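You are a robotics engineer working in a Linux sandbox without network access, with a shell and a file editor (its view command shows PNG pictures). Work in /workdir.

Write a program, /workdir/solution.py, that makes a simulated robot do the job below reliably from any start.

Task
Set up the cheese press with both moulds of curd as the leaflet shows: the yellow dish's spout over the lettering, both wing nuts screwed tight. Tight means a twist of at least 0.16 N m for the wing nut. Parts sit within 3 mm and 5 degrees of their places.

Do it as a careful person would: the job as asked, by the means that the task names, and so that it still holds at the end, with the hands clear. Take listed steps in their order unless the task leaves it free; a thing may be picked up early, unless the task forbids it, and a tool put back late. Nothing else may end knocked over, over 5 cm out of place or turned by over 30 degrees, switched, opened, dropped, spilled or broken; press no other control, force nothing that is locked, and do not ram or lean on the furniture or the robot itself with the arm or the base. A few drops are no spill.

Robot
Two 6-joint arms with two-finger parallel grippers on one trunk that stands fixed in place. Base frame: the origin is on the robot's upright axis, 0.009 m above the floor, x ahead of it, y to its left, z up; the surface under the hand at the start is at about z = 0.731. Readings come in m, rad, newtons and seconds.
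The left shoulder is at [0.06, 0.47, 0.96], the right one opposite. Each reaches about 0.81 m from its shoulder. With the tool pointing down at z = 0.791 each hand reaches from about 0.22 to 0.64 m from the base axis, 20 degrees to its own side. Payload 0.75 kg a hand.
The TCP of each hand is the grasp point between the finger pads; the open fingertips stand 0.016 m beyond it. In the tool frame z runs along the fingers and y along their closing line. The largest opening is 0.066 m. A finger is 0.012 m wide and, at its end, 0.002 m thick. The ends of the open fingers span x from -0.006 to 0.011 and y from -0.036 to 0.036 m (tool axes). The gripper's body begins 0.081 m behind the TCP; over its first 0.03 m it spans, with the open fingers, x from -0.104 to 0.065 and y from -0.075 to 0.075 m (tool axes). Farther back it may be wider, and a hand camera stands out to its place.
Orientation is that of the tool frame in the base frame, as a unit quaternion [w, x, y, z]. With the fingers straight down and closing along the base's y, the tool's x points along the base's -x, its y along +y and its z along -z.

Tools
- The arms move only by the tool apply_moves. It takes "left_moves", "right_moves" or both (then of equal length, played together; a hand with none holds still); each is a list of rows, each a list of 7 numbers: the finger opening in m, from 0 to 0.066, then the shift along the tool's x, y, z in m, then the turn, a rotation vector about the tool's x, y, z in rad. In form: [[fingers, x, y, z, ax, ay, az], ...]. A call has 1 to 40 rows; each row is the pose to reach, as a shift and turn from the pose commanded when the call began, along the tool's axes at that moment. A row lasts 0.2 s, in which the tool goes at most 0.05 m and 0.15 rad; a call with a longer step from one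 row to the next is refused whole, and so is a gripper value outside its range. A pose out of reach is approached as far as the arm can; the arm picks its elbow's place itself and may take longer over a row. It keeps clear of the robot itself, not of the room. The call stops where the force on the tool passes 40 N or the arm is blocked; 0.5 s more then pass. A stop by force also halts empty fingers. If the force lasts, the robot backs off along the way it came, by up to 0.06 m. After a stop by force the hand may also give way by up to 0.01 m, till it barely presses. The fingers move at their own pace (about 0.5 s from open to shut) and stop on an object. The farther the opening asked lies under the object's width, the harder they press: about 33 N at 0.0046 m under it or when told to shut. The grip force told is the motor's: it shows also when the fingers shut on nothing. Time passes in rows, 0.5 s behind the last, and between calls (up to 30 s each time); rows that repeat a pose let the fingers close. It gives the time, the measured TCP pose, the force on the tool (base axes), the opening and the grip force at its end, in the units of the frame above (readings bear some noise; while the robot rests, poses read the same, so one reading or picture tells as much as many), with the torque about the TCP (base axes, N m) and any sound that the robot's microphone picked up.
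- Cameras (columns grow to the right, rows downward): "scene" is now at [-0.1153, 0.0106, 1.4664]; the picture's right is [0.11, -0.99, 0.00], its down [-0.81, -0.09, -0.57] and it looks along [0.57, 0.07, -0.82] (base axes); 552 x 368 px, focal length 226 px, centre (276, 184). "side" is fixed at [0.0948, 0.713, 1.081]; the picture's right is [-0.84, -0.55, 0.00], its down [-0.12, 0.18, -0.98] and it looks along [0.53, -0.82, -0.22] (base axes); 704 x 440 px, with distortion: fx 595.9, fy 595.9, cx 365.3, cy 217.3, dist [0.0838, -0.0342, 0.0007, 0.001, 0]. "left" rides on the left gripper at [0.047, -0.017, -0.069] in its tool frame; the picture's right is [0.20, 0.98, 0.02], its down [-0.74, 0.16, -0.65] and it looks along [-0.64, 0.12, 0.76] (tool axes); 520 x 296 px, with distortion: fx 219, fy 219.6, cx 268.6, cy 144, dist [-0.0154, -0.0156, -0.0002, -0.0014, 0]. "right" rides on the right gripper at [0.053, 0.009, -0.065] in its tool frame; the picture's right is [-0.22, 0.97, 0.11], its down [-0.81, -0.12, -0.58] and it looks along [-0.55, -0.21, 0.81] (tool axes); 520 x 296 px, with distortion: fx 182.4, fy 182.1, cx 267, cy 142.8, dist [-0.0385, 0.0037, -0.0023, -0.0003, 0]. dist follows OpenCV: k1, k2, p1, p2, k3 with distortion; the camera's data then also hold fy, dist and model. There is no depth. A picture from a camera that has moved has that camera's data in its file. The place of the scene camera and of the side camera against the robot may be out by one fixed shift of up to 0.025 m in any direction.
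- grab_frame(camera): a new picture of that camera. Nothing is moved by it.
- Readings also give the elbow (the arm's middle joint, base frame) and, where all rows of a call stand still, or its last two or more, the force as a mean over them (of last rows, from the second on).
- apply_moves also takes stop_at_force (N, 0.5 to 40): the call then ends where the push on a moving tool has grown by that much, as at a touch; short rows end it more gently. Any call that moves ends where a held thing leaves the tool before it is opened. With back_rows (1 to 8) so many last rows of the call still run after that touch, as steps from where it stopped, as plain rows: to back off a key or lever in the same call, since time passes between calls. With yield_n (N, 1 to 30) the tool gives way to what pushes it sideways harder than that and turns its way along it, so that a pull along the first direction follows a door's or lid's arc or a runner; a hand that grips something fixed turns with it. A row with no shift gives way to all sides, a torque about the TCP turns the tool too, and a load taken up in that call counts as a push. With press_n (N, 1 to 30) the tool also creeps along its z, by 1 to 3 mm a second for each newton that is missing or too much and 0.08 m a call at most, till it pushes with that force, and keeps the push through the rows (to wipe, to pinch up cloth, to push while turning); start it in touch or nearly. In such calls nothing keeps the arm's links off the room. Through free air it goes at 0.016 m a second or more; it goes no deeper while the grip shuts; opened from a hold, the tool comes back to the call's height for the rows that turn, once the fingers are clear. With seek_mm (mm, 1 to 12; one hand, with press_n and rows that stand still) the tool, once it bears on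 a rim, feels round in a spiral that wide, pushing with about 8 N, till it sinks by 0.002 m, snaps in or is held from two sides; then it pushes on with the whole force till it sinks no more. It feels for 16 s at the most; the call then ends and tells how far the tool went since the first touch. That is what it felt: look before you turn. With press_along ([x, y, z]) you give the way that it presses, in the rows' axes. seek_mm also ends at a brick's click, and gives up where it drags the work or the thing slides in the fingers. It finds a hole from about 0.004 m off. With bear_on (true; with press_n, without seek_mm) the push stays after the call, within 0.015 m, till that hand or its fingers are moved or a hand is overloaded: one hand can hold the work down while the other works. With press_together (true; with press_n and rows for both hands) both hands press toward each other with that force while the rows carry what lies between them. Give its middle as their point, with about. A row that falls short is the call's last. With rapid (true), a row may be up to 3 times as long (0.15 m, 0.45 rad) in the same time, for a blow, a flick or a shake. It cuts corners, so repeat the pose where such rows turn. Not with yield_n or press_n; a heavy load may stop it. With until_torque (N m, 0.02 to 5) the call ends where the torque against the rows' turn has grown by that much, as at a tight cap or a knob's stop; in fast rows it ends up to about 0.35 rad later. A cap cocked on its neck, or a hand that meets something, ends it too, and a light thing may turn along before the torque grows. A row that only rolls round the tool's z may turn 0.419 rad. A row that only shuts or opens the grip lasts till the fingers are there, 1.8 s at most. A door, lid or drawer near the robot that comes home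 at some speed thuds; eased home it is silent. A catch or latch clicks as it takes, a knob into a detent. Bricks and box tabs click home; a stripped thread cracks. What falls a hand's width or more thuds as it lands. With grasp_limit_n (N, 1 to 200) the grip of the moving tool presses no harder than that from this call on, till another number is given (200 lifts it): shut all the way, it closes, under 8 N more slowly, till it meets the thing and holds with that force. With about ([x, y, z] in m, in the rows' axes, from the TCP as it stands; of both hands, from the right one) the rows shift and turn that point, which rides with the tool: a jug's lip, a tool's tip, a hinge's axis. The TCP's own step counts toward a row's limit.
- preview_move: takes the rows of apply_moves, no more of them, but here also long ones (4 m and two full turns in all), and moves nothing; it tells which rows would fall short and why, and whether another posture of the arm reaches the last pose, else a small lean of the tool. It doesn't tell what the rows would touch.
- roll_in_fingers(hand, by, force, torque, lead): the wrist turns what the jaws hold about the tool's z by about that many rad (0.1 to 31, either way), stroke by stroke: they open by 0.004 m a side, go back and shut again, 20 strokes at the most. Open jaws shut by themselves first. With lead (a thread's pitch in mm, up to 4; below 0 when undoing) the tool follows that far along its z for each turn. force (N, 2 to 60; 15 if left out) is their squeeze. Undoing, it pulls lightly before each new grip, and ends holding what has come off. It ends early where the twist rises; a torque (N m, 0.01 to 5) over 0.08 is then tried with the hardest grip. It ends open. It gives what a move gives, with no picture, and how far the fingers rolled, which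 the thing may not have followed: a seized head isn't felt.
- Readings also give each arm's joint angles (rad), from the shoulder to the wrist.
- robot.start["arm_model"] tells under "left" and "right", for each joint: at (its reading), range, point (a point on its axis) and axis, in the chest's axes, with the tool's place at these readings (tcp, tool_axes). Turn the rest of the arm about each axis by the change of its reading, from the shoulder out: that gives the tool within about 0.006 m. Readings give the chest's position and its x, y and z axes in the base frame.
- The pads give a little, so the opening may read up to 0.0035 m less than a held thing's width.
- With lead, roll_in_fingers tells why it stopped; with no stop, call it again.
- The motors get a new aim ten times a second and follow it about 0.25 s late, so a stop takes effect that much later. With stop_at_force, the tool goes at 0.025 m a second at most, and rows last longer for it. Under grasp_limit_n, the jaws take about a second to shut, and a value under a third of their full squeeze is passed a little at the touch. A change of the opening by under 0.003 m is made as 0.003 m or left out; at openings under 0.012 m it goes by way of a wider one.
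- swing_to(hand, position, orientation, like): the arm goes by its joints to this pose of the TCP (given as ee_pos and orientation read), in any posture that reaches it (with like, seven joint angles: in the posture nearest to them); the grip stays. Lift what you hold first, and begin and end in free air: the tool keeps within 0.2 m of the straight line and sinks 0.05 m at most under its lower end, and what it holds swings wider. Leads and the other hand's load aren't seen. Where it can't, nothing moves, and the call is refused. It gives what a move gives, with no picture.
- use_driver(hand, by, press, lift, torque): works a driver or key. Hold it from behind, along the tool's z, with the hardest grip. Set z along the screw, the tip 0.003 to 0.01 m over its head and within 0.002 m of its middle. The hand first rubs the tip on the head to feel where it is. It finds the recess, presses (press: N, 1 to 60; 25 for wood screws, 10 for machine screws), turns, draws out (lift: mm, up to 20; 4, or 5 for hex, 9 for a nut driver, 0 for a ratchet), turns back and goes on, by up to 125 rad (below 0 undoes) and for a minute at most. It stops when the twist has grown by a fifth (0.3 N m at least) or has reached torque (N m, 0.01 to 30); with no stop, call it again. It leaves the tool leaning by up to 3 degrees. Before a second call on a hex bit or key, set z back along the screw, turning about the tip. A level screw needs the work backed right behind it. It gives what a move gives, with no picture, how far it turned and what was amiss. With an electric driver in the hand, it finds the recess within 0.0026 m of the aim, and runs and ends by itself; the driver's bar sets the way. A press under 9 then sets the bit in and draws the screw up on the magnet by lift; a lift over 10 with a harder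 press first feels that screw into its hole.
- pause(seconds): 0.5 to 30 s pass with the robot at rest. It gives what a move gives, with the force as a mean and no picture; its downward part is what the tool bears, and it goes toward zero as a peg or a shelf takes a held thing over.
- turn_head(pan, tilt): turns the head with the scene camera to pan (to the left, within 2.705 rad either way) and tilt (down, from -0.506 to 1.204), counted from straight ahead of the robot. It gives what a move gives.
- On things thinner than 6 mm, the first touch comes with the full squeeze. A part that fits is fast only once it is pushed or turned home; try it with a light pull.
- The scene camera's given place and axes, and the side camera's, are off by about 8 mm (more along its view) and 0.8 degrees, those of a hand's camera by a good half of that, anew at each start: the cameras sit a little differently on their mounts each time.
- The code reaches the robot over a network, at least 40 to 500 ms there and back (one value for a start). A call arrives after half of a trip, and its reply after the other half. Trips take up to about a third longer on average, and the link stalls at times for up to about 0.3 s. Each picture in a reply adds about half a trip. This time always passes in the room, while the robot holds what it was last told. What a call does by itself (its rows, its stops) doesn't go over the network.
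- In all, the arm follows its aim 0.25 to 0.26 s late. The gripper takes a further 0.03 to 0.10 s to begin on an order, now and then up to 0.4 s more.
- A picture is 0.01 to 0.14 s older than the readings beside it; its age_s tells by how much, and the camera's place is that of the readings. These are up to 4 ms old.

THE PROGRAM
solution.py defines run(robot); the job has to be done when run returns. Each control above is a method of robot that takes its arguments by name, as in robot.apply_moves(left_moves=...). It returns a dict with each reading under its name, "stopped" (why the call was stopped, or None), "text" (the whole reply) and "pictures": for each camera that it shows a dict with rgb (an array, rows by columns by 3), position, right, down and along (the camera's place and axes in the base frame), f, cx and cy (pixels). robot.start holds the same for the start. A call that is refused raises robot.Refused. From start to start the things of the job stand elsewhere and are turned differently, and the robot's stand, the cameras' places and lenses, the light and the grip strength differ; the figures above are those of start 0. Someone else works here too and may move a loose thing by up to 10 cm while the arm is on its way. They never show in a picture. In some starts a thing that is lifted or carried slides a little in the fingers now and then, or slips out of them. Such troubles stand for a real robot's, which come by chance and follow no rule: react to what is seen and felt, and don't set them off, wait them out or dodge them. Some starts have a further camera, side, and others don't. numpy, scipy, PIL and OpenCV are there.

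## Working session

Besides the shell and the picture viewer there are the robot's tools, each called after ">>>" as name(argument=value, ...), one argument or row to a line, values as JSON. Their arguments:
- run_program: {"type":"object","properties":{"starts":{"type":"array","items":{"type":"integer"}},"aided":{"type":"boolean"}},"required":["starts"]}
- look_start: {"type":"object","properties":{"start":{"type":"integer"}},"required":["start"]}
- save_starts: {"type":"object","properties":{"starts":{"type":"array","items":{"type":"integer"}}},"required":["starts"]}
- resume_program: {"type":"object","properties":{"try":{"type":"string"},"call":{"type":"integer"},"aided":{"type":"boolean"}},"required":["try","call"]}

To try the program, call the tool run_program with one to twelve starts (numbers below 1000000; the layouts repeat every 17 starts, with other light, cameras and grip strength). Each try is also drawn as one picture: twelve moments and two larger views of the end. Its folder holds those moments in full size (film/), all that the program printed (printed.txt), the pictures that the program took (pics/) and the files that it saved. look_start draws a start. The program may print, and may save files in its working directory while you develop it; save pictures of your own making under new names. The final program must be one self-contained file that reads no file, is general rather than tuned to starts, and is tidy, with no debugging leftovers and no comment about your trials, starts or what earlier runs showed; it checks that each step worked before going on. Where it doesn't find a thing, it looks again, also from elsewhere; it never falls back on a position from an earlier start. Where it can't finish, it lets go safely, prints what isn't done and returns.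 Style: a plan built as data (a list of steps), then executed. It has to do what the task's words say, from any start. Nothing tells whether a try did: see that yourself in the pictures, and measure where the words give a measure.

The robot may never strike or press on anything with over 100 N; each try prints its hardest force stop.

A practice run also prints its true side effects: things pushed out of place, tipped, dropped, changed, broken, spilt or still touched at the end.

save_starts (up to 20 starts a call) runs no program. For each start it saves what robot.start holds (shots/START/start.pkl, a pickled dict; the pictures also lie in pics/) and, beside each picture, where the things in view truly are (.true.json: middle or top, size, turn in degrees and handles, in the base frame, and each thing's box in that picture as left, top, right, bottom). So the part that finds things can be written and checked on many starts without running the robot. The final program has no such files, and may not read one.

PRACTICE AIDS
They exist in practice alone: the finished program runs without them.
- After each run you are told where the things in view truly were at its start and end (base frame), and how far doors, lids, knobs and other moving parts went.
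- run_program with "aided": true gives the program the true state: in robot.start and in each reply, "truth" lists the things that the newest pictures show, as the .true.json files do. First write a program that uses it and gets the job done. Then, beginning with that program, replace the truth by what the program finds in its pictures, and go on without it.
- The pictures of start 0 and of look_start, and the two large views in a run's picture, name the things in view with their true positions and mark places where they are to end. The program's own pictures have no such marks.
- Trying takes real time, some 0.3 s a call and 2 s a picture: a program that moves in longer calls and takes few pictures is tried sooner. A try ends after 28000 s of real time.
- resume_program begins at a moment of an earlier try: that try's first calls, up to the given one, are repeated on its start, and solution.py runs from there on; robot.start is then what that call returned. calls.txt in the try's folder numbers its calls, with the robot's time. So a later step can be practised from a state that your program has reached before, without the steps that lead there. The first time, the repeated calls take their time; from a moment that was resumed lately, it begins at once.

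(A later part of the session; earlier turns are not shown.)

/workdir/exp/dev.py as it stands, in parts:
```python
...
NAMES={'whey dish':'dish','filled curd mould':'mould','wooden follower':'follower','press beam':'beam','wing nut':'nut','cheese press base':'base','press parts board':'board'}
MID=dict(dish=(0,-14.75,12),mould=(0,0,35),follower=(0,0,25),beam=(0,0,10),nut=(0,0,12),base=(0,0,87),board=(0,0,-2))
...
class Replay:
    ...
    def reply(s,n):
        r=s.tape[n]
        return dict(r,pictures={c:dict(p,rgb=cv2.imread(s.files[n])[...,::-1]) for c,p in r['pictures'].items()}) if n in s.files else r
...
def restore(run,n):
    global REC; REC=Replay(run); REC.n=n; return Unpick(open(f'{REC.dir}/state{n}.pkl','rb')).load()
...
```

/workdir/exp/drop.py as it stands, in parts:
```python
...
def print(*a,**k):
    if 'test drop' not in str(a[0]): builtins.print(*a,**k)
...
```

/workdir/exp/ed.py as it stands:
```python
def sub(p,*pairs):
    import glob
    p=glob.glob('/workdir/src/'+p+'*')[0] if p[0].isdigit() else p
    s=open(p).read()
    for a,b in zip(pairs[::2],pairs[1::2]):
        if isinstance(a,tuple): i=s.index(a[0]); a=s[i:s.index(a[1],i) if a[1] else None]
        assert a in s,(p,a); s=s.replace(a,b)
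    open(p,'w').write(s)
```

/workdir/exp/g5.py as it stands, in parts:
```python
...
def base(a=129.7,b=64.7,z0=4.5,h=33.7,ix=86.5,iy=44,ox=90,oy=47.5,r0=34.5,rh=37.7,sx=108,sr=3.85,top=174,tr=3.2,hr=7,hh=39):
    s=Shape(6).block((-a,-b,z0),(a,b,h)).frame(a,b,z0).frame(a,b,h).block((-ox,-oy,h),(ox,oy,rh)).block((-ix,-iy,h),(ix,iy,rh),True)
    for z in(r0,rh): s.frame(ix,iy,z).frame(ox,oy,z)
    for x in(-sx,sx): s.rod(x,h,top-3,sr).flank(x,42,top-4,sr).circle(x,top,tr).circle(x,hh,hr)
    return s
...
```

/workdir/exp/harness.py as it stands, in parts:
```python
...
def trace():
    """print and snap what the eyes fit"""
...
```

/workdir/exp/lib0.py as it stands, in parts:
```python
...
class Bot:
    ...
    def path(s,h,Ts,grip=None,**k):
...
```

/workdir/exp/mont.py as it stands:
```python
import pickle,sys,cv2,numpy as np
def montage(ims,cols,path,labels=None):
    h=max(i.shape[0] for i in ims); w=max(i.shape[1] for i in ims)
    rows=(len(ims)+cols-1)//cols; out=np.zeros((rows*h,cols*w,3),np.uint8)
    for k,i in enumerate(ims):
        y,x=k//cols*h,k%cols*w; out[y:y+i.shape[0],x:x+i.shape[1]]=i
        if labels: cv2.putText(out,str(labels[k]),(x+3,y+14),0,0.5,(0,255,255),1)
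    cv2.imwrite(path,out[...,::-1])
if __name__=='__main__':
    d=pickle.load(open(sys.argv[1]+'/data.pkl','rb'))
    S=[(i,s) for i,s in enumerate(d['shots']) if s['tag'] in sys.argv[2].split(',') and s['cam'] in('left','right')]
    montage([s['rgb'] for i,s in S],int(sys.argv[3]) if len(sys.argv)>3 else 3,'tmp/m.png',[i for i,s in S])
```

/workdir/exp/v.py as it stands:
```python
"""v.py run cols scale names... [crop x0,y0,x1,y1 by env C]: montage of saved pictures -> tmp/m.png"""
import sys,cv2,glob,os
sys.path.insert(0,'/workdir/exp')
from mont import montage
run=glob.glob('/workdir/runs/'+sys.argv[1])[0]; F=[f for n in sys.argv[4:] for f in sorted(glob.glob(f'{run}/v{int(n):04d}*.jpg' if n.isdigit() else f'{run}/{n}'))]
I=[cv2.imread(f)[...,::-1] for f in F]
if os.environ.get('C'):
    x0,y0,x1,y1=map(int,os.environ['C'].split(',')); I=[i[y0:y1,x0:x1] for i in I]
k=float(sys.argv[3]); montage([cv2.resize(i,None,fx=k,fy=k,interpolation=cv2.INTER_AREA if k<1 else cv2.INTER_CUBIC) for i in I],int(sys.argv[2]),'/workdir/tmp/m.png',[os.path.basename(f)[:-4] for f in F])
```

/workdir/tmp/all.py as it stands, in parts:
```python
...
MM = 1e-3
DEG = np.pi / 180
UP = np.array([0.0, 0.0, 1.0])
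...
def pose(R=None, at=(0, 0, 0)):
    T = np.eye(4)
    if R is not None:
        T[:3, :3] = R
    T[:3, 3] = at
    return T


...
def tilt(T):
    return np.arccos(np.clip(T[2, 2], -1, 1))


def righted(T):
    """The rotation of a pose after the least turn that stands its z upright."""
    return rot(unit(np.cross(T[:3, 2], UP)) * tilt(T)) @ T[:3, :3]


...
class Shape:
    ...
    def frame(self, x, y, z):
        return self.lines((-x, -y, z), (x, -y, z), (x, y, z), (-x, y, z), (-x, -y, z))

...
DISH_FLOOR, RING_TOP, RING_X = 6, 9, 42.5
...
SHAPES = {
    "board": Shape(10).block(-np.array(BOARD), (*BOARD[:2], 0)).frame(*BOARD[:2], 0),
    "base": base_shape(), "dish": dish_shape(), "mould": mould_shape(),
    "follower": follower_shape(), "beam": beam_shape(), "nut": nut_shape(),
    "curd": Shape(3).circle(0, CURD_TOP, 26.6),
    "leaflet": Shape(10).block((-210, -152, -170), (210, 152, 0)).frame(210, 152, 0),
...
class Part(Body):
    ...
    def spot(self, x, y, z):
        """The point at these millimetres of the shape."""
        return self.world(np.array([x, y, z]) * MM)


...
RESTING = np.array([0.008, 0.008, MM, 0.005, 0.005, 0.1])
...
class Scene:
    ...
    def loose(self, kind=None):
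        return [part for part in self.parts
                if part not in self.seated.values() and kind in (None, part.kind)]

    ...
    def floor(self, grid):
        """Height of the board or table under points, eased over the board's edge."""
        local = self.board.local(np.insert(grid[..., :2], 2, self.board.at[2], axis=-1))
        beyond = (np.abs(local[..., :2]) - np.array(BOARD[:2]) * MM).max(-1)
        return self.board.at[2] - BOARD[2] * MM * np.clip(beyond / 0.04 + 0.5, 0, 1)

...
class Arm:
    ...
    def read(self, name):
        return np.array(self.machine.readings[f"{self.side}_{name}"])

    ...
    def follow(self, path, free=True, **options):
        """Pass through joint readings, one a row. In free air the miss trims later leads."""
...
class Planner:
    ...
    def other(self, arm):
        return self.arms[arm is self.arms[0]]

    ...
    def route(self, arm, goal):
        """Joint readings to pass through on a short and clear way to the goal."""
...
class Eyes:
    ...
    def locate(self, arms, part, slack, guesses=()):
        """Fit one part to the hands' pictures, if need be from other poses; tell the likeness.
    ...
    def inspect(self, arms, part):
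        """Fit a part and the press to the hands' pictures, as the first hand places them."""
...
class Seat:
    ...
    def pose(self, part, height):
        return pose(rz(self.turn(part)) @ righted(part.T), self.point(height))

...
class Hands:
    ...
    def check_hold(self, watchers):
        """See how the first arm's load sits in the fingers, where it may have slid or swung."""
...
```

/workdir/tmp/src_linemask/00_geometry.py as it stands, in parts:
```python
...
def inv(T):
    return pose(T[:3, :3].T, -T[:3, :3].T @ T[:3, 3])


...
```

View /workdir/tmp/m.png

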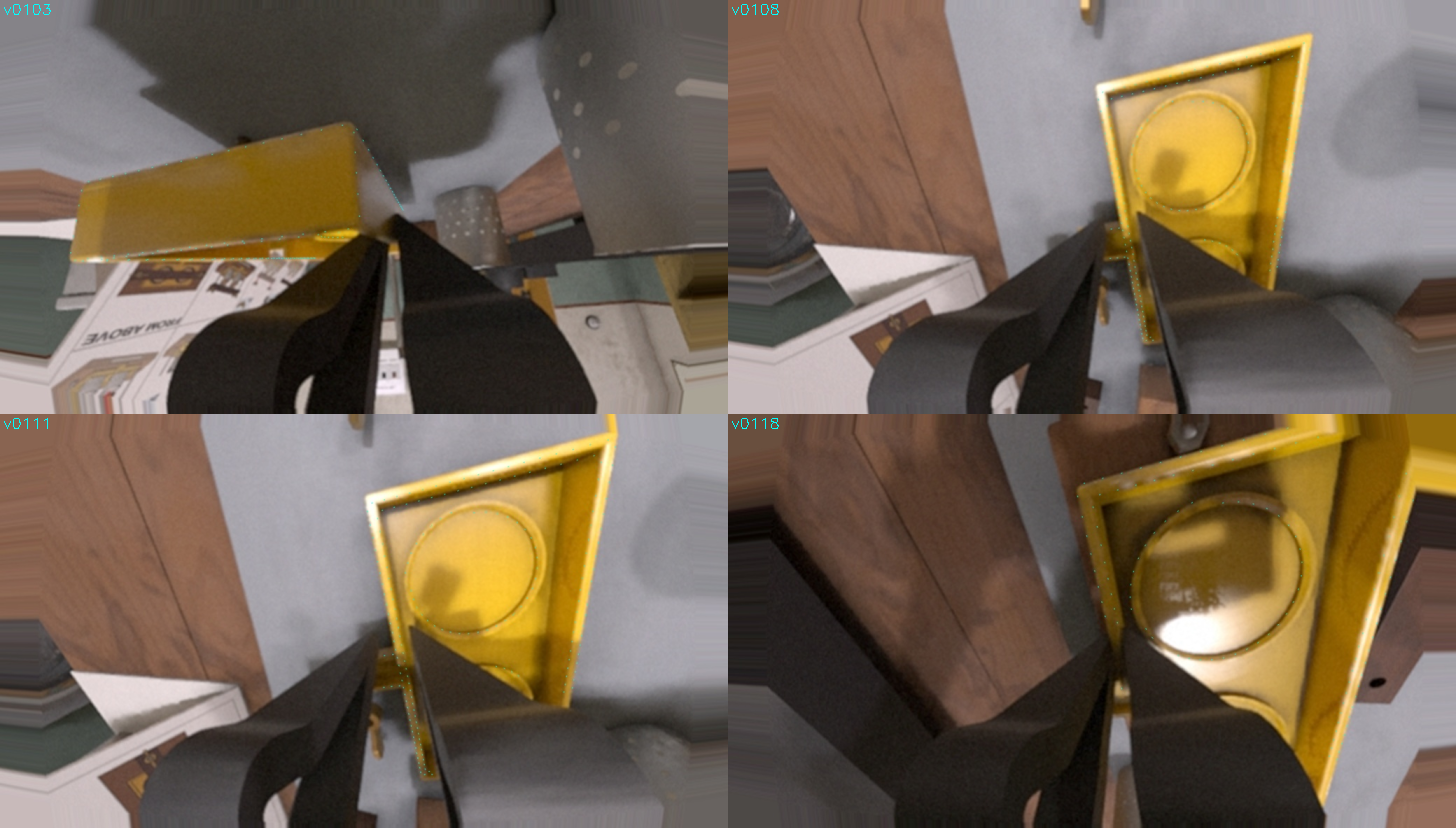

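```bash
cd /workdir/exp && python v.py 043_start91 2 0.75 88 90 103
```

```text
(no output)
```

View /workdir/tmp/m.png

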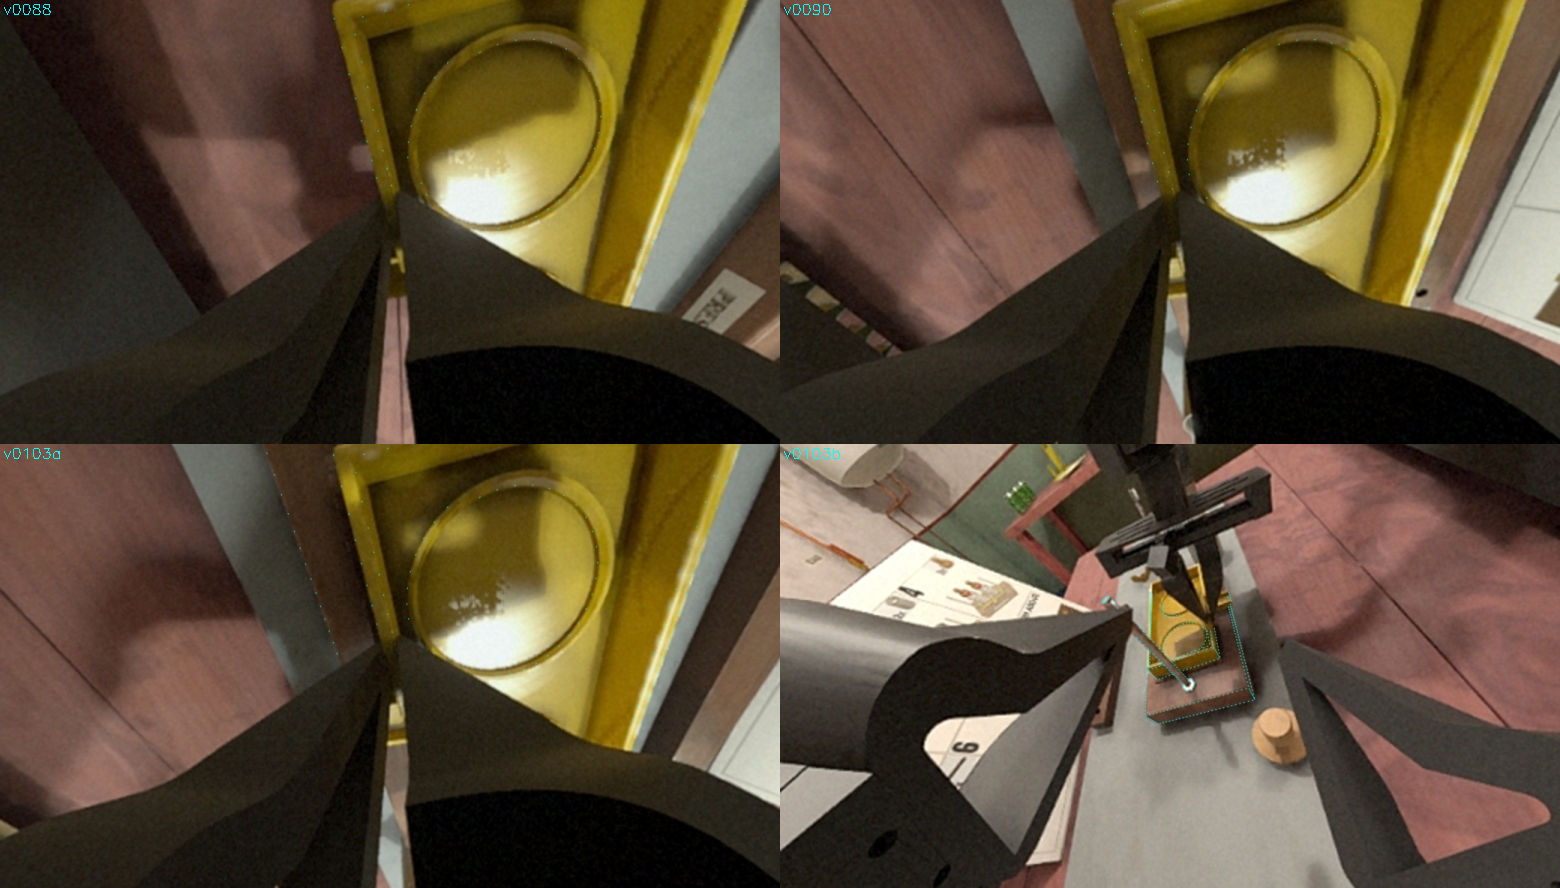

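```bash
cd /workdir/exp && cat > d1.py <<'EOF'
"""d1.py variant RUN...: refit the dish along the recorded first attempt"""
from dev import *
import dev,re
V=sys.argv[1]; sh=SHAPES['dish']
ring=np.abs(sh.points[:,2]-DISH_FLOOR*MM)<1e-6; r=np.hypot(np.abs(sh.points[:,0])-RING_X*MM,sh.points[:,1])
if V=='both': sh.points=np.r_[sh.points,sh.points[ring]+3*MM*UP]; sh.tangents=np.r_[sh.tangents,sh.tangents[ring]]
if V=='top': sh.points[ring]+=3*MM*UP
if V=='floor': sh.frame(81.3,38.9,DISH_FLOOR)
if V=='bothfloor': sh.points=np.r_[sh.points,sh.points[ring]+3*MM*UP]; sh.tangents=np.r_[sh.tangents,sh.tangents[ring]]; sh.frame(81.3,38.9,DISH_FLOOR)
res=[];likes=[]
for run in sorted(sum((glob.glob(f'/workdir/runs/{a}*') for a in sys.argv[2:]),[])):
    blk=open(run+'/trace.txt',errors='ignore').read().split('\n'); i=[k for k,l in enumerate(blk) if '#### ' in l and 'dish' in l][0]
    J=restore(run.split('/')[-1],int(blk[i].split()[0])); R=dev.REC; H=J.hands; M=H.eyes.machine; part=H.scene.loose('dish')[0]; last=R.n; out=[]
    def at(n,k=1):
        [M.readings.update(R.tape[j]) for j in range(min(last,n-k),n-k+1)]; R.n=n-k; M.pictures={}
    for l in blk[i+1:]:
        w=l.split(); n=int(w[0])
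        if '####' in l or 'SETBACK' in l: break
        if 'transfer' in l: arm=[a for a in H.arms if a.side==w[4]][0]; H.arms[0].load=H.arms[1].load=None; 
        if 'transfer' in l or n==last: continue
        if w[1]=='locate' and 'pad' not in l:
            part.T=pose(righted(part.T),[*part.at[:2],H.scene.floor(part.at[None])[0]]) if part.at[2]>H.scene.board.at[2]+.012 else part.T
            at(n); likes.append(H.eyes.locate([arm],part,RESTING))
        elif w[1]=='locate':
            if not arm.load:
                g=[j for j in range(last,n) if R.tape[j].get(arm.side+'_grasp_force',0)>10][0]; at(g,0); arm.load=part; arm.hold=inv(arm.T)@part.T
            at(n); part.T=arm.T@arm.hold
            with suppress(Setback): H.check_hold([arm])
        elif w[1]=='inspect':
            at(n,2); part.T=arm.T@arm.hold; s=H.eyes.inspect([arm,H.planner.other(arm)],part)
            T={NAMES.get(t['name']):t for j in (n-1,n) for t in R.tape[j]['truth']}
            e=(part.spot(*MID['dish'])-T['dish']['centre']-H.scene.base.spot(*MID['base'])+T['base']['centre'])*1e3
            out.append([*e,abs(tilt(part.T)/DEG-T['dish']['tilt']),s])
            if len(out)==2: res.append(out[-1]); break
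        last=n
res=np.array(res); print(V,len(res),'mean',res.mean(0),'sd',res.std(0),'table like %.2f'%np.median(likes)); print(' z',res[:,2].round(1)); print(' t',res[:,3].round(1))
EOF
(python d1.py now 042 043; python d1.py floor 042 043; python d1.py bothfloor 042 043) & (python d1.py both 042 043; python d1.py top 042 043); wait
```

```text
Traceback (most recent call last):
  File "/workdir/exp/d1.py", line 30, in <module>
    at(n,2); part.T=arm.T@arm.hold; s=H.eyes.inspect([arm,H.planner.other(arm)],part)
                                      ~~~~~~~~~~~~~~^^^^^^^^^^^^^^^^^^^^^^^^^^^^^^^^^
  File "/workdir/tmp/all.py", line 1809, in inspect
    scene, views = self.scene, [self.view(arm) for arm in arms]
                                ~~~~~~~~~^^^^^
  File "/workdir/tmp/all.py", line 1737, in view
    view = HandView(self.machine.picture(arm.side), arm.stance())
                    ~~~~~~~~~~~~~~~~~~~~^^^^^^^^^^
  File "/workdir/tmp/all.py", line 1259, in picture
    return self.pictures[camera]
           ~~~~~~~~~~~~~^^^^^^^^
KeyError: 'right'
Traceback (most recent call last):
  File "/workdir/exp/d1.py", line 30, in <module>
    at(n,2); part.T=arm.T@arm.hold; s=H.eyes.inspect([arm,H.planner.other(arm)],part)
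                                      ~~~~~~~~~~~~~~^^^^^^^^^^^^^^^^^^^^^^^^^^^^^^^^^
  File "/workdir/tmp/all.py", line 1809, in inspect
    scene, views = self.scene, [self.view(arm) for arm in arms]
                                ~~~~~~~~~^^^^^
  File "/workdir/tmp/all.py", line 1737, in view
    view = HandView(self.machine.picture(arm.side), arm.stance())
                    ~~~~~~~~~~~~~~~~~~~~^^^^^^^^^^
  File "/workdir/tmp/all.py", line 1259, in picture
    return self.pictures[camera]
           ~~~~~~~~~~~~~^^^^^^^^
KeyError: 'right'
Traceback (most recent call last):
  File "/workdir/exp/d1.py", line 30, in <module>
    at(n,2); part.T=arm.T@arm.hold; s=H.eyes.inspect([arm,H.planner.other(arm)],part)
                                      ~~~~~~~~~~~~~~^^^^^^^^^^^^^^^^^^^^^^^^^^^^^^^^^
  File "/workdir/tmp/all.py", line 1809, in inspect
    scene, views = self.scene, [self.view(arm) for arm in arms]
                                ~~~~~~~~~^^^^^
  File "/workdir/tmp/all.py", line 1737, in view
    view = HandView(self.machine.picture(arm.side), arm.stance())
                    ~~~~~~~~~~~~~~~~~~~~^^^^^^^^^^
  File "/workdir/tmp/all.py", line 1259, in picture
    return self.pictures[camera]
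           ~~~~~~~~~~~~~^^^^^^^^
KeyError: 'right'
Traceback (most recent call last):
  File "/workdir/exp/d1.py", line 30, in <module>
    at(n,2); part.T=arm.T@arm.hold; s=H.eyes.inspect([arm,H.planner.other(arm)],part)
                                      ~~~~~~~~~~~~~~^^^^^^^^^^^^^^^^^^^^^^^^^^^^^^^^^
  File "/workdir/tmp/all.py", line 1809, in inspect
    scene, views = self.scene, [self.view(arm) for arm in arms]
                                ~~~~~~~~~^^^^^
  File "/workdir/tmp/all.py", line 1737, in view
    view = HandView(self.machine.picture(arm.side), arm.stance())
                    ~~~~~~~~~~~~~~~~~~~~^^^^^^^^^^
  File "/workdir/tmp/all.py", line 1259, in picture
    return self.pictures[camera]
           ~~~~~~~~~~~~~^^^^^^^^
KeyError: 'right'
Traceback (most recent call last):
  File "/workdir/exp/d1.py", line 30, in <module>
    at(n,2); part.T=arm.T@arm.hold; s=H.eyes.inspect([arm,H.planner.other(arm)],part)
                                      ~~~~~~~~~~~~~~^^^^^^^^^^^^^^^^^^^^^^^^^^^^^^^^^
  File "/workdir/tmp/all.py", line 1809, in inspect
    scene, views = self.scene, [self.view(arm) for arm in arms]
                                ~~~~~~~~~^^^^^
  File "/workdir/tmp/all.py", line 1737, in view
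    view = HandView(self.machine.picture(arm.side), arm.stance())
                    ~~~~~~~~~~~~~~~~~~~~^^^^^^^^^^
  File "/workdir/tmp/all.py", line 1259, in picture
    return self.pictures[camera]
           ~~~~~~~~~~~~~^^^^^^^^
KeyError: 'right'
```

```bash
cd /workdir/exp && python - <<'EOF'
s=open('d1.py').read()
s=s.replace("R.n=n-k; M.pictures={}","R.n=n; M.pictures={c:p for j in range(n-k+1,n+1) for c,p in R.reply(j)['pictures'].items()}")
open('d1.py','w').write(s)
EOF
(python d1.py now 042 043; python d1.py floor 042 043; python d1.py bothfloor 042 043) 2>&1 | tail -12 & (python d1.py both 042 043; python d1.py top 042 043) 2>&1 | tail -8; wait
```

```text
both 21 mean [-0.07  0.32  0.69  0.66  0.72] sd [0.64 0.75 0.97 0.62 0.03] table like 0.77
 z [ 1.3  0.3  0.2  0.6  1.5  1.7  0.2  1.5 -0.6  0.2 -0.4  1.   1.5  0.2  1.3  0.5  0.9  3.7 -0.4 -0.2 -0.4]
 t [0.5 0.9 0.6 0.1 0.6 0.4 0.7 0.2 0.3 0.4 0.2 1.1 0.7 0.2 0.4 0.6 0.6 3.1 0.6 1.4 0.3]
top 21 mean [-0.09  0.32  0.68  0.6   0.73] sd [0.72 0.65 0.83 0.46 0.03] table like 0.77
 z [ 1.   0.4  0.1  1.   1.3  1.6  0.1  1.6 -0.4  0.1 -0.5  1.1  1.6  0.4  1.3 -0.1  0.8  2.9 -0.2 -0.3  0.4]
 t [0.4 0.7 0.6 0.5 0.8 0.6 0.8 0.1 0.1 0.5 0.1 0.8 0.7 0.1 0.6 0.5 0.8 2.3 0.5 1.1 0.1]
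now 21 mean [-0.01  0.35  0.92  0.65  0.78] sd [0.54 0.69 0.95 0.85 0.03] table like 0.82
 z [ 1.5  1.3  1.1  1.2  1.5  2.   1.7  1.4 -0.5  0.4 -0.2  0.7  1.5  0.3  1.   0.6  0.9  3.7 -0.5 -0.1 -0. ]
 t [0.  0.2 0.8 0.3 0.2 0.8 0.9 0.2 1.  0.5 0.4 0.1 0.4 0.7 0.9 0.6 0.4 4.2 0.2 0.5 0.4]
floor 21 mean [-0.08  0.39  0.76  0.63  0.76] sd [0.59 0.79 1.15 0.76 0.04] table like 0.78
 z [ 1.5  1.3  0.4  1.   1.5  1.6  1.4  1.  -0.5  0.2 -0.4  0.7  1.5  0.   0.7  0.4  0.4  4.7 -0.8 -0.1 -0.6]
 t [0.4 0.3 0.9 0.1 0.5 0.2 0.5 0.5 0.3 0.6 0.1 1.3 0.1 0.4 0.7 0.1 0.4 3.6 0.2 1.6 0.2]
bothfloor 21 mean [-0.07  0.32  0.51  0.78  0.71] sd [0.62 0.76 1.04 0.75 0.04] table like 0.75
 z [ 1.3  0.2 -0.5  0.8  1.2  1.5  0.5  1.  -0.5  0.2 -0.5  0.5  1.6  0.1  0.7  0.4  0.5  3.7 -0.7 -0.  -1.5]
 t [0.9 0.9 0.7 0.3 0.7 0.8 0.2 0.2 0.3 0.1 0.3 1.4 1.2 0.  0.1 0.5 1.1 3.5 0.8 1.7 0.7]
```

```bash
cd /workdir/exp && python - <<'EOF'
from ed import sub
sub('40','''        self.follow(path or route[-1:])
''','''        path = path or route[-1:]
        self.follow([route[0] + share * (path[0] - route[0]) for share in (0.15, 0.45)] + path)
''','''by the joints' straight way."""''','''by the joints' straight way, easing in."""''')
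EOF
grep -E "SETBACK|LOST|FOUND|SEARCH|transfer mould|locate mould" ../runs/043_start83/trace.txt | awk '$1>120 && $1<460' | sed 's/  */ /g' | cut -c1-130; for s in 83 85 92; do echo; sed -n '/lower the beam/,/wing nut/p' ../runs/043_start$s/trace.txt | grep -v inspect | sed 's/  */ /g' | cut -c1-130; done
```

```text
124 == transfer mould right pad [ 0. 0. 52.8] lean 22 cant 0 cost 1.6 
127 locate mould 0.08 err [ -27.4 -106.7 -1.2] tilt 0.0/0 w 66.0 
127 LOST mould [ 452.8 -381.2 744.7]
127 SETBACK Setback('the mould is no longer where it was') ['fit:2085', 'pick:1957']
137 SEARCH mould 5 [(3, 0, 0.69)] [([0.473, -0.292, 0.781], -83.0, 0)]
143 SEARCH mould 8 [(55, 0, -0.01)] [([0.519, -0.269, 0.781], -16.0, 0)]
188 SEARCH mould 4 [(38, 1, 0.38)] [([0.551, -0.28, 0.781], -22.0, 1)]
194 SEARCH mould 4 [(471, 180, 0.56)] [([0.548, -0.28, 0.781], -22.0, 0)]
194 FOUND mould [ 240.5 -622.5 884. ] 180 press [ 630.7 -242.6 139.9]
194 == transfer mould right pad [ 0. 0. 52.8] lean 45 cant -0 cost 10.1 [ 515. -360. 773.6]
196 locate mould 0.21 err [-305.8 -352.5 104.1] tilt 179.5/0 w 66.0 
196 LOST mould [ 240.2 -622.4 918.9]
196 SETBACK Setback('the mould is no longer where it was') ['fit:2085', 'pick:1957']
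198 LOST nut [ 607.1 -294.5 744.7]
206 SEARCH mould 5 [(506, 102, 0.36)] [([0.548, -0.28, 0.781], -22.0, 0)]
212 SEARCH mould 8 [(513, 109, 0.22)] [([0.548, -0.28, 0.781], -22.0, 0)]
218 SEARCH mould 8 [(470, 127, 0.24)] [([0.548, -0.28, 0.781], -22.0, 0)]
224 SEARCH mould 8 [(454, 90, 0.24)] [([0.548, -0.28, 0.781], -22.0, 0)]
269 SEARCH mould 4 [(54, 1, 0.42)] [([0.598, -0.288, 0.781], -19.0, 1)]
275 SEARCH mould 4 [(455, 1, 0.43)] [([0.565, -0.323, 0.782], -20.0, 74)]
286 SEARCH mould 5 [(181, 13, 0.22)] [([0.565, -0.323, 0.782], -20.0, 74)]
295 SEARCH mould 8 [(169, 3, 0.04)] [([0.565, -0.323, 0.782], -20.0, 74)]
304 SEARCH mould 8 [(451, 109, 0.31)] [([0.565, -0.323, 0.782], -20.0, 74)]
304 FOUND mould [ 238.2 -638.1 824.3] 1 press [ 646.4 -244.8 79.9]
313 SEARCH nut 5 [(4, 3, 0.33)] [([0.635, -0.299, 0.758], 75.0, 0)]
319 SEARCH nut 8 [(4, 1, 0.52)] [([0.635, -0.299, 0.758], 75.0, 0)]
319 FOUND nut [ 630.9 -300.2 756.7] 0 press [299.9 143.3 11.1]
319 == transfer mould right pad [ 0. 0. 52.8] lean 37 cant 0 cost 1.9 
321 locate mould 0.07 err [-241.2 -365.6 48.9] tilt 0.8/89 w 66.0 
321 LOST mould [ 238.7 -638.1 789.5]
321 SETBACK Setback('the mould is no longer where it was') ['fit:2085', 'pick:1957']
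331 SEARCH mould 5 [(481, 130, 0.38)] [([0.481, -0.278, 0.775], 143.0, 89)]
337 SEARCH mould 8 [(482, 130, -0.0)] [([0.481, -0.278, 0.775], 143.0, 89)]
343 SEARCH mould 8 [(332, 131, 0.18)] [([0.481, -0.278, 0.775], 143.0, 89)]
349 SEARCH mould 8 [(444, 37, 0.22)] [([0.481, -0.278, 0.775], 143.0, 89)]
395 SEARCH mould 4 [(4, 89, 0.66)] [([0.477, -0.277, 0.775], 122.0, 89)]
395 FOUND mould [ 473.1 -278.6 775. ] 89 press [281. -15.4 30. ]
395 == transfer mould right pad [ 0. 0. 52.8] lean 42 cant -22 cost 3.0 
398 locate mould 0.76 err [-4.6 -0.4 -1.4] tilt 88.9/89 w 66.0 
402 locate mould 0.64 err [-5. -2.1 -0.4] tilt 87.9/89 w 66.0 
406 locate mould 0.66 err [-5.5 -3.1 1.1] tilt 85.7/89 w 57.1 ('pad', array([ 1.5, 3.3, 52.5]))
409 locate mould 0.75 err [-5.8 -0.4 1.5] tilt 1.0/5 w 57.1 ('pad', array([ 0.5, 2.5, 52.7]))

493 #### lower the beam over the studs clock 1518.5 cpu 337 real 1752
494 == transfer beam right pad [ 0. 0. 11.3] lean 22 cant 16 cost 7.2 
499 locate beam 0.79 err [-4.8 0.8 -0.9] tilt 0.4/0 w 45.6 
503 locate beam 0.78 err [-4.9 0.6 -0.7] tilt 0.4/0 w 45.6 
510 locate beam 0.83 err [-4.3 -0.1 -0.6] tilt 8.9/11 w 31.6 ('pad', array([ 1.9, -0.2, 14.6]))
510 SETBACK Setback('the beam sits too awkwardly in the fingers') ['fit:2087', 'insert:2046', 'carry:2006']
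515 locate beam 0.81 err [-3.3 -1.8 -1.2] tilt 1.8/2 w 31.6 ('pad', array([ 2. , -0.1, 15.1]))
518 #### lower the beam over the studs clock 1578.4 cpu 348 real 1817
520 == transfer beam right pad [0. 0. 9.] lean 31 cant 1 cost 1.2 
523 locate beam 0.78 err [-2.6 -0.7 -0.7] tilt 0.5/0 w 45.9 
528 locate beam 0.8 err [-3.3 -1.5 -0.7] tilt 0.4/0 w 45.9 
533 locate beam 0.83 err [-2.8 -1.9 -1.1] tilt 0.3/0 w 30.9 ('pad', array([ 0.9, -0.3, 8.7]))
536 locate beam 0.84 err [-5.3 -1.4 0.2] tilt 0.5/1 w 30.9 ('pad', array([1.6, 0.1, 7.8]))
561 #### put a wing nut on the left stud clock 1664.0 cpu 360 real 1932

259 #### lower the beam over the studs clock 491.5 cpu 85 real 785
260 == transfer beam right pad [ 0. 0. 12.6] lean 22 cant -21 cost 13.1 
264 locate beam 0.78 err [-7.2 -8.5 1.1] tilt 0.1/0 w 43.9 
268 locate beam 0.78 err [-6.7 -8.5 1.5] tilt 0.1/0 w 43.9 
273 locate beam 0.77 err [-3. -6.2 -2.4] tilt 22.3/10 w 31.3 ('pad', array([ 0.7, 1.2, 21.8]))
273 SETBACK Setback('the beam sits too awkwardly in the fingers') ['fit:2087', 'insert:2046', 'carry:2006']
279 locate beam 0.77 err [-8.4 -6.2 0.7] tilt 12.0/13 w 31.3 ('pad', array([ 0.1, 0.3, 16.9]))
282 #### lower the beam over the studs clock 547.8 cpu 97 real 856
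284 == transfer beam right pad [0. 0. 8.7] lean 15 cant 0 cost 0.3 
287 locate beam 0.82 err [-7.9 -4. 1. ] tilt 0.2/0 w 45.0 
290 locate beam 0.83 err [-7.9 -4.3 0.8] tilt 0.4/0 w 45.0 
297 locate beam 0.81 err [-8.1 -5.4 0.3] tilt 1.3/1 w 30.2 ('pad', array([ 1.9, -0.2, 9.6]))
300 locate beam 0.81 err [-5.7 -8.6 1.9] tilt 1.2/1 w 30.2 ('pad', array([3.1, 0.1, 8.7]))
319 #### put a wing nut on the left stud clock 617.9 cpu 108 real 948

217 #### lower the beam over the studs clock 420.1 cpu 76 real 711
218 == transfer beam left pad [111.2 0. 11.6] lean 27 cant -16 cost 59.0 [629.8 119.7 758.4]
223 locate beam 0.71 err [-4.5 26.7 2. ] tilt 0.1/0 w 43.4 
223 SETBACK Setback('the beam has shifted') ['fit:2085', 'pick:1959']
223 #### lower the beam over the studs clock 441.4 cpu 80 real 732
225 == transfer beam right pad [-38.3 0. 12.3] lean 40 cant -16 cost 27.8 
228 locate beam 0.69 err [-1.9 9.2 0.7] tilt 0.1/0 w 43.7 
228 SETBACK Setback('the beam has shifted') ['fit:2085', 'pick:1959']
228 #### lower the beam over the studs clock 459.3 cpu 84 real 748
230 == transfer beam right pad [38.3 0. 12.3] lean 40 cant 16 cost 22.7 
233 locate beam 0.82 err [-1.1 9.5 0.7] tilt 0.2/0 w 43.7 
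238 locate beam 0.82 err [-1.3 9.6 0.8] tilt 0.3/0 w 43.7 
244 locate beam 0.85 err [-2.9 8.6 -1.7] tilt 6.8/15 w 29.7 ('pad', array([-39.6, -0.8, 14.1]))
247 locate beam 0.86 err [-2.5 6.9 1.7] tilt 7.8/9 w 29.7 ('pad', array([-40.4, -0. , 12.2]))
272 #### put a wing nut on the left stud clock 545.2 cpu 96 real 869
```

```bash
cd /workdir/exp && python v.py 043_start83 3 0.5 143 194 196 321 304; sed -n 108,192p ../src/30_scene.py; sed -n 262,292p ../src/30_scene.py; sed -n 314,322p ../src/30_scene.py
```

```text
    "dish": [(-8, 6, range(0, 360, 6)), (8, 6, range(0, 360, 6))],
    "beam": [(90, 16, range(0, 180, 2))],
    "mould": [(90, 29, range(0, 360, 10))],
    "follower": [(109, 28, range(0, 360, 12))],
    "nut": [(95, 10, range(0, 360, 15)), (120, 13, range(0, 360, 15))],
}
PLATFORM = (0.21, 0.845)    # front edge and top of the robot's own platform
KINDS = ["dish", "beam", "mould", "mould", "follower", "follower", "nut", "nut"]
KEYED = {"dish": 2 * np.pi, "beam": np.pi}    # the turn after which these kinds fit again
CONVINCING = {"dish": 0.55, "beam": 0.62, "mould": 0.42, "follower": 0.45, "nut": 0.35}
CLEAR = 0.72    # a likeness that needs no second opinion
FLAT = np.array([0.02, 0.02, 0.2 * MM, 0.002, 0.002, 0.3])
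LOOSE = np.array([0.02, 0.02, 0.008, 0.2, 0.2, 0.3])
RESTING = np.array([0.008, 0.008, MM, 0.005, 0.005, 0.1])
SNUG = np.array([0.5 * MM, 0.5 * MM, 0.2 * MM, 0.002, 0.002, 0.006])
ON_STUD = np.array([0.004, 0.004, 1.5 * MM, 0.01, 0.01, 0.3])
GRIPPED = spread(2.5 * MM, 0.08)
WAVERING = spread(1.5 * MM, 0.3 * DEG)


def around(point, reach):
    return np.c_[point[:2] - reach, point[:2] + reach]


def level(height):
    return lambda grid: np.full(grid.shape[:-1], height)


def find_press(overview):
    """The board and the base that a picture from the head most likely shows."""
    found = []
    headings = np.arange(-120, -59, 2) * DEG
    boards = [Part("board", pose(rz(angle)), Gauge(0.965)) for angle in headings]
    for board in Sweep([overview], [(0.15, 1), (-0.9, 0.9)], level(0.75), 6 * MM).best(boards, 6):
        board.gauge = gauge = Gauge(0.965)
        slack = np.array([0.03, 0.03, 0.01, 0.01, 0.01, 0.1])
        adjust([overview], [board], [anchor(board, slack), gauge_tie(gauge)], MEDIUM)
        board.T = pose(righted(board.T), board.at)
        sweep = Sweep([overview], around(board.at, np.array([0.2, 0.4])), level(board.at[2]), 4 * MM)
        for base in sweep.best([Part("base", pose(rz(angle)), gauge) for angle in headings], 2):
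            adjust([overview], [base], [anchor(base, FLAT)], MEDIUM)
            base.T = pose(righted(base.T), [*base.at[:2], board.at[2]])
            found.append((likeness([overview], [board], [base]) * likeness([overview], [base]),
                          board, base))
    return max(found, key=lambda entry: entry[0])[1:]


class Scene:
    """What is known of the things on the table."""

    def __init__(self, board, base):
        self.board, self.base, self.gauge = board, base, board.gauge
        self.parts = [base]
        self.seated = {("base", 0): base}
        self.leaflet = None
        self.last_seen = {}    # for the kinds of which a part has gone missing

    @property
    def table(self):
        return self.board.spot(0, 0, -BOARD[2])[2]

    @property
    def things(self):
        return [self.board, self.leaflet, *self.parts]

    def area(self):
        return around(self.board.at - (0.02, 0, 0), np.array([0.28, 0.58]))

    def loose(self, kind=None):
        return [part for part in self.parts
                if part not in self.seated.values() and kind in (None, part.kind)]

    def missing(self):
        return list((Counter(KINDS) - Counter(part.kind for part in self.parts)).elements())

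    def lose(self, part):
        self.parts.remove(part)
        self.seated = {place: other for place, other in self.seated.items() if other is not part}
        self.last_seen[part.kind] = part.at

    def move_press(self, T):
        change = T @ inv(self.base.T)
        for part in self.seated.values():
            part.T = change @ part.T

    def find_leaflet(self, views):
        sheets = [Part("leaflet", self.board.T @ pose(rx(60 * DEG), (x, 0.24, 0.12)), Gauge(1))
                  for x in np.arange(-0.15, 0.16, 0.05)]
        for sheet in sheets:
            adjust(views, [sheet], [anchor(sheet, FLAT * 3)], COARSE)
        self.leaflet = max(sheets, key=lambda sheet: likeness(views, [sheet]))

    def search(self, kind, views, area, rests=RESTS):
        """The likeliest part of a kind that lies free on the table besides the known ones, if any."""
        known = self.parts
        sweep = Sweep([view.without(self.things) for view in views], area, self.floor, 2.5 * MM)
        poses = [Part(kind, pose(rz(angle * DEG) @ rx(turn * DEG), UP * height * MM), self.gauge)
                 for turn, height, headings in rests[kind] for angle in headings]

        def fitted(part):
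            near = [view for view in views if len(view.outline(part)[0]) > 8]
            adjust(near, [part], [anchor(part, LOOSE)], FINE if kind == "nut" else MEDIUM, known)
            return likeness(near, [part], known) * self.may_rest(part), part

        def best(parts):
            return max(map(fitted, parts), key=lambda entry: entry[0])

        guesses = sorted(sweep.best(poses, 10), key=lambda part: not self.may_rest(part))[:6]
        if kind == "dish":
            guesses += [dish.posed(dish.T @ pose(rz(np.pi))) for dish in guesses[:2]]
        _, part = best(guesses)
        jolts = np.r_[np.zeros((1, 3)), np.eye(3), -np.eye(3)] * 0.1 * min(part.shape.radius, 0.07)
        score, part = best(part.posed(shifted(part.T, jolt)) for jolt in jolts)
        self.lay_flat(part)
        return part if score > CONVINCING[kind] else None

    def may_rest(self, part):
        """Whether a part at this pose would touch something without being inside it."""
        points = part.world(part.shape.points)
        twins = [other for other in self.parts if other.kind == part.kind]
        return (self.room(points).min() < 0.01
                and self.room(0.7 * points + 0.3 * part.middle).min() > -3 * MM
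                and all(norm(part.middle - twin.middle) > 0.02 for twin in twins))
```

View /workdir/tmp/m.png

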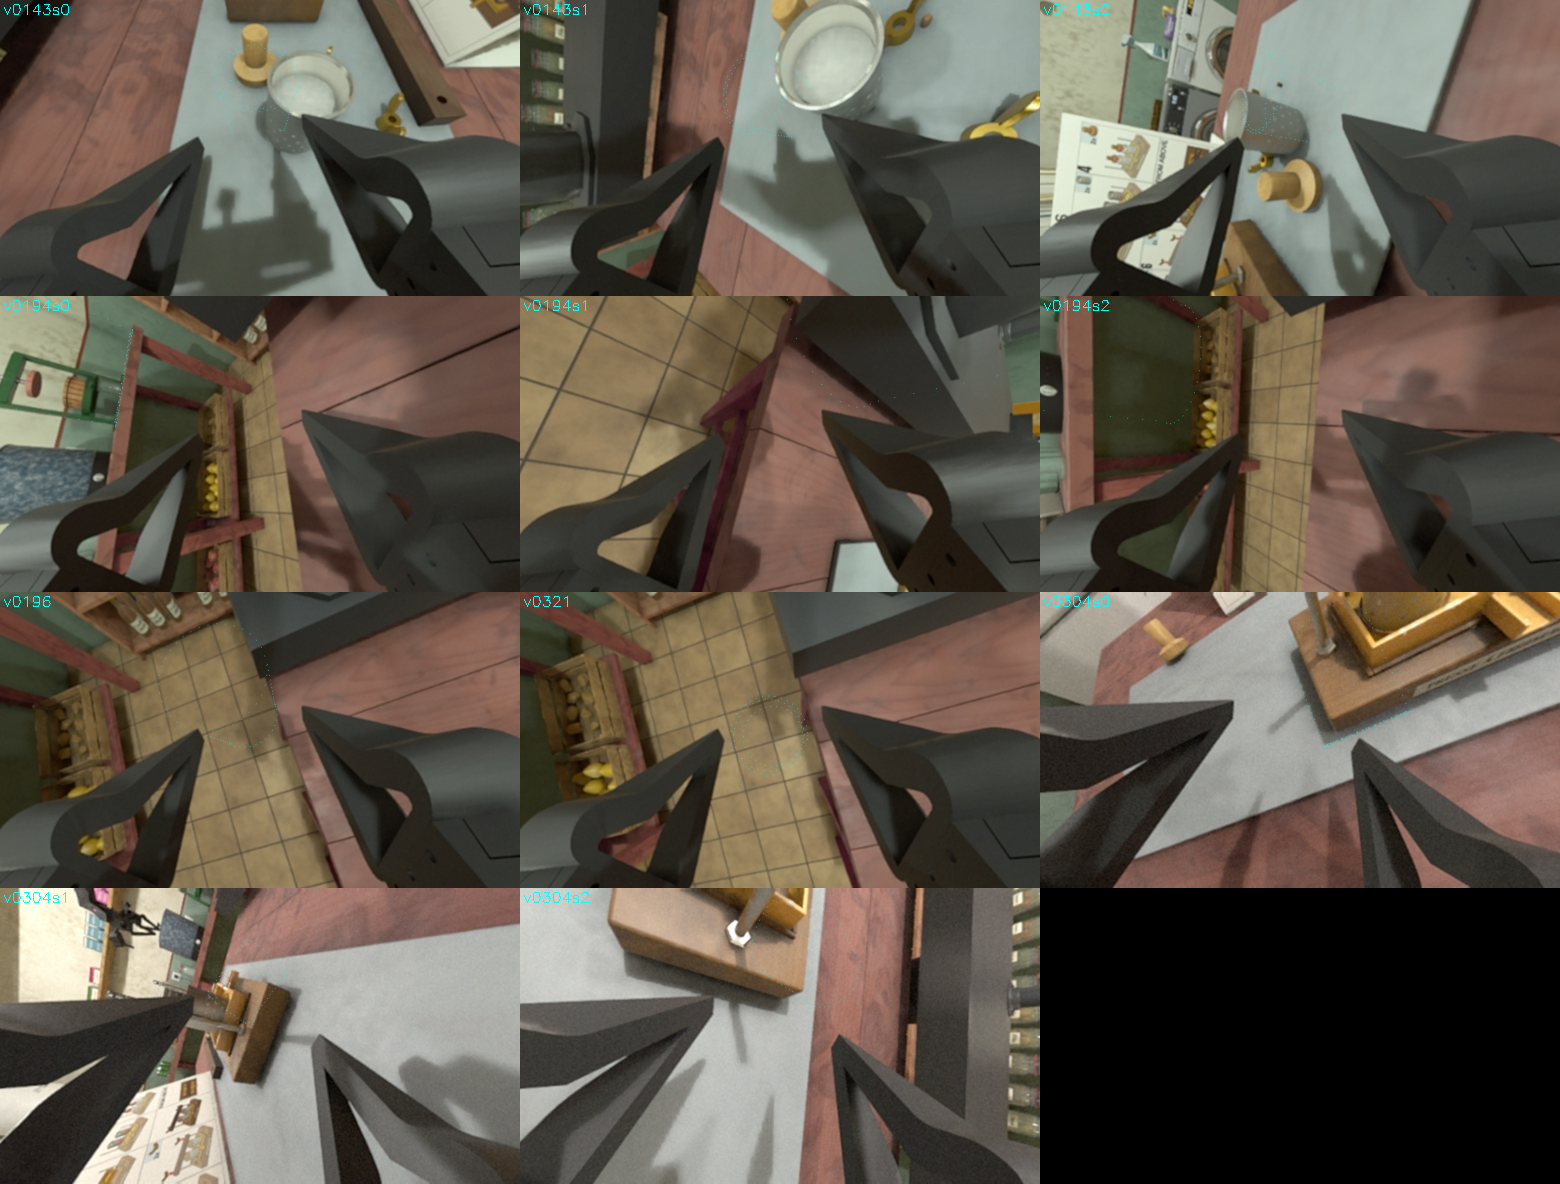

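```bash
cd /workdir && cat src/35_swarm.py; grep -n "room(\|heights(" src/*.py | cut -c1-150; sed -n 248,262p src/30_scene.py
```

```text
class Swarm:
    """Finds a part at any turn, also on or against other things.

    Many poses are strewn over an area. Each climbs by itself to where the part's outline
    agrees best with those edges in the pictures that the known things do not explain.
    """

    CELL = 4 * MM
    UNSEEN = 0.1    # the agreement granted to an edge that a picture does not cover

    def __init__(self, scene, views, kind, place, reach):
        self.scene, self.part = scene, Part(kind, np.eye(4), scene.gauge)
        self.views = [view.unexplained(scene.things, scene.leaflet) for view in views]
        self.random = np.random.default_rng(len(views))
        self.radius = norm(self.part.shape.points - self.part.shape.middle).max()
        self.place, self.reach = np.r_[place[:2], scene.board.at[2] + 0.02], reach
        box = [*around(place, reach + self.radius), (scene.table - 0.012, scene.table + 0.23)]
        self.cells = np.stack(np.meshgrid(*(np.arange(*span, self.CELL) for span in box),
                                          indexing="ij"), -1)
        self.room = scene.room(self.cells.reshape(-1, 3), self.radius).astype(np.float32)

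    def softened(self, view, blur):
        """The view's edge field, blurred by about this length at the middle of the area."""
        sigma = max(0.4, blur * view.f / max(0.15, norm(self.place - view.at)))
        field = cv2.GaussianBlur(view.field * view.clear[..., None], (0, 0), sigma)
        field /= np.maximum(norm(field), 1 / np.hypot(1, 0.6 * sigma))[..., None]
        return np.where(view.clear[..., None], np.pad(field, ((0, 0), (0, 0), (0, 1))),
                        np.float32([0, 0, self.UNSEEN]))

    def hover(self, middles, turns):
        """How far each pose stays from all that is known; negative if inside something."""
        shape = self.part.shape
        points = self.part.world(shape.points - shape.middle)[::len(shape.points) // 50]
        index = (turns @ points.T + (middles - self.cells[0, 0, 0])[..., None]) / self.CELL + 0.5
        index = np.ravel_multi_index(index.astype(int).swapaxes(0, 1), self.cells.shape[:3], "clip")
        return self.room[index].min(1)

    def agreement(self, view, field, middles, turns):
        eyes = np.einsum("ni,nij->nj", view.at - middles, turns)
        axes = np.float32(view.T[:3, :3].T @ turns * self.part.gauge.scale)
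        points, tangents = np.split((axes @ self.part.shape.aspects(eyes)).swapaxes(0, 1), 2, -1)
        x, y, z = points + np.float32((middles - view.at) @ view.T[:3, :3]).T[..., None]
        x, y = x / np.maximum(z, 1e-3), y / np.maximum(z, 1e-3)
        dx, dy = tangents[0] - x * tangents[2], tangents[1] - y * tangents[2]
        f, cx, cy = map(float, (view.f, *view.centre))
        a, b, unseen = cv2.split(cv2.remap(field, f * x + cx, f * y + cy, cv2.INTER_LINEAR,
                                           borderValue=(0, 0, self.UNSEEN)))
        return (unseen + (a * (dy * dy - dx * dx) - 2 * b * dx * dy) / (dx * dx + dy * dy + 1e-12)).mean(1)

    def scores(self, fields, middles, turns):
        scores = -25 * np.maximum(np.abs(self.hover(middles, turns)) - 0.005, 0)
        for batch in np.array_split(np.arange(len(scores)), len(scores) // 1000 + 1):
            scores[batch] += np.mean([self.agreement(view, field, middles[batch], turns[batch])
                                      for view, field in zip(self.views, fields)], 0)
        return scores

    def seeds(self, fields, count):
        """The better of many random poses near a support, half of them turned as for a rest."""
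        cells = self.cells.reshape(-1, 3)
        near = ((self.room > 0) & (self.room < min(self.radius, 0.04)) & (cells[:, 0] > PLATFORM[0])
                & (np.abs(cells - self.place)[:, :2].max(1) < self.reach))
        rests = [turn for turn, _, _ in RESTS[self.part.kind] + TOPPLED[self.part.kind]]
        angles = self.random.uniform(0, 360, (count, 3))
        angles[::2, 0], angles[::2, 1] = 0, self.random.choice(rests, count // 2)
        turns = Rotation.from_euler("zxz", angles, degrees=True).as_matrix()
        middles = self.random.normal(self.random.choice(cells[near], count), self.CELL / 2)
        middles[:, 2] -= self.hover(middles, turns)
        kept = np.argsort(-self.scores(fields, middles, turns))[:count // 30]
        return middles[kept], turns[kept]

    def climb(self):
        fields = [self.softened(view, 0.08 * self.radius) for view in self.views]
        middles, turns = map(np.concatenate, zip(*(self.seeds(fields, 20000) for _ in range(12))))
        for step in np.geomspace(0.22, 0.04, 5):
            fields = [self.softened(view, 0.3 * step * self.radius) for view in self.views]
            scores = self.scores(fields, middles, turns)
            for _ in range(20):
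                sizes = self.random.uniform(0.2 * step, step, (len(scores), 1))
                shifts, spins = self.random.normal(0, sizes, (2, len(scores), 3))
                moved = middles + 0.6 * self.radius * shifts
                spun = Rotation.from_rotvec(spins).as_matrix() @ turns
                tried = self.scores(fields, moved, spun)
                won = tried > scores
                middles[won], turns[won], scores[won] = moved[won], spun[won], tried[won]
            kept = np.argsort(-scores)[:len(scores) // 2]
            middles, turns = middles[kept], turns[kept]
        while len(middles):
            yield self.part.posed(pose(turns[0], middles[0] - turns[0] @ self.part.middle))
            unlike = norm(middles - middles[0]) / self.radius + norm(turns[..., 2] - turns[0, :, 2]) / 2
            middles, turns = middles[unlike > 0.4], turns[unlike > 0.4]

    def merit(self, part):
        """How well, and on how much of its outline, the pictures bear a part out."""
        known = self.scene.parts
        return (likeness(self.views, [part], known) * np.cbrt(extent(self.views, part, known))
                * self.scene.may_rest(part))

    def refined(self, parts):
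        for part in parts:
            adjust(self.views, [part], [anchor(part, LOOSE)], (2.8, *FINE), self.scene.parts)
        return sorted(parts, key=self.merit, reverse=True)

    def guesses(self, hints=()):
        """Parts at the likeliest poses, best first; the best are also tried turned round."""
        parts = self.refined([*hints, *islice(self.climb(), 30)])
        return self.refined(parts + [part.posed(part.flipped(axis))
                                     for part in parts[:3] for axis in part.T[:3, :3].T])
src/30_scene.py:302:    def heights(self, balls):
src/30_scene.py:309:    def room(self, points, reach=0.03):
src/30_scene.py:312:        return np.minimum(self.gaps(balls, reach=reach), self.heights(balls))
src/30_scene.py:318:        return (self.room(points).min() < 0.01
src/30_scene.py:319:                and self.room(0.7 * points + 0.3 * part.middle).min() > -3 * MM
src/35_swarm.py:20:        self.room = scene.room(self.cells.reshape(-1, 3), self.radius).astype(np.float32)
src/45_planning.py:119:        graze = max(2 * MM - gap, -MM - self.scene.heights(hand).min())
src/45_planning.py:223:            return min(self.scene.gaps(balls, arm.load).min(), self.scene.heights(balls).min(),
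        ties = [anchor(overview, spread(0.012, 0.015)), gauge_tie(self.gauge),
                anchor(self.board, np.array([0.1, 0.1, 0.03, 1e-4, 1e-4, 0.3])),
                *map(linkage_tie, {view.stance.linkage for view in views}),
                *(view.tie for view in views)]
        ties += [bond(part, self.board, FLAT if self.lay_flat(part) else LOOSE)
                 for part in self.parts]
        adjust([overview, *views], things, ties, blurs, self.parts)

    def floor(self, grid):
        """Height of the board or table under points, eased over the board's edge."""
        local = self.board.local(np.insert(grid[..., :2], 2, self.board.at[2], axis=-1))
        beyond = (np.abs(local[..., :2]) - np.array(BOARD[:2]) * MM).max(-1)
        return self.board.at[2] - BOARD[2] * MM * np.clip(beyond / 0.04 + 0.5, 0, 1)

    def find_leaflet(self, views):
```

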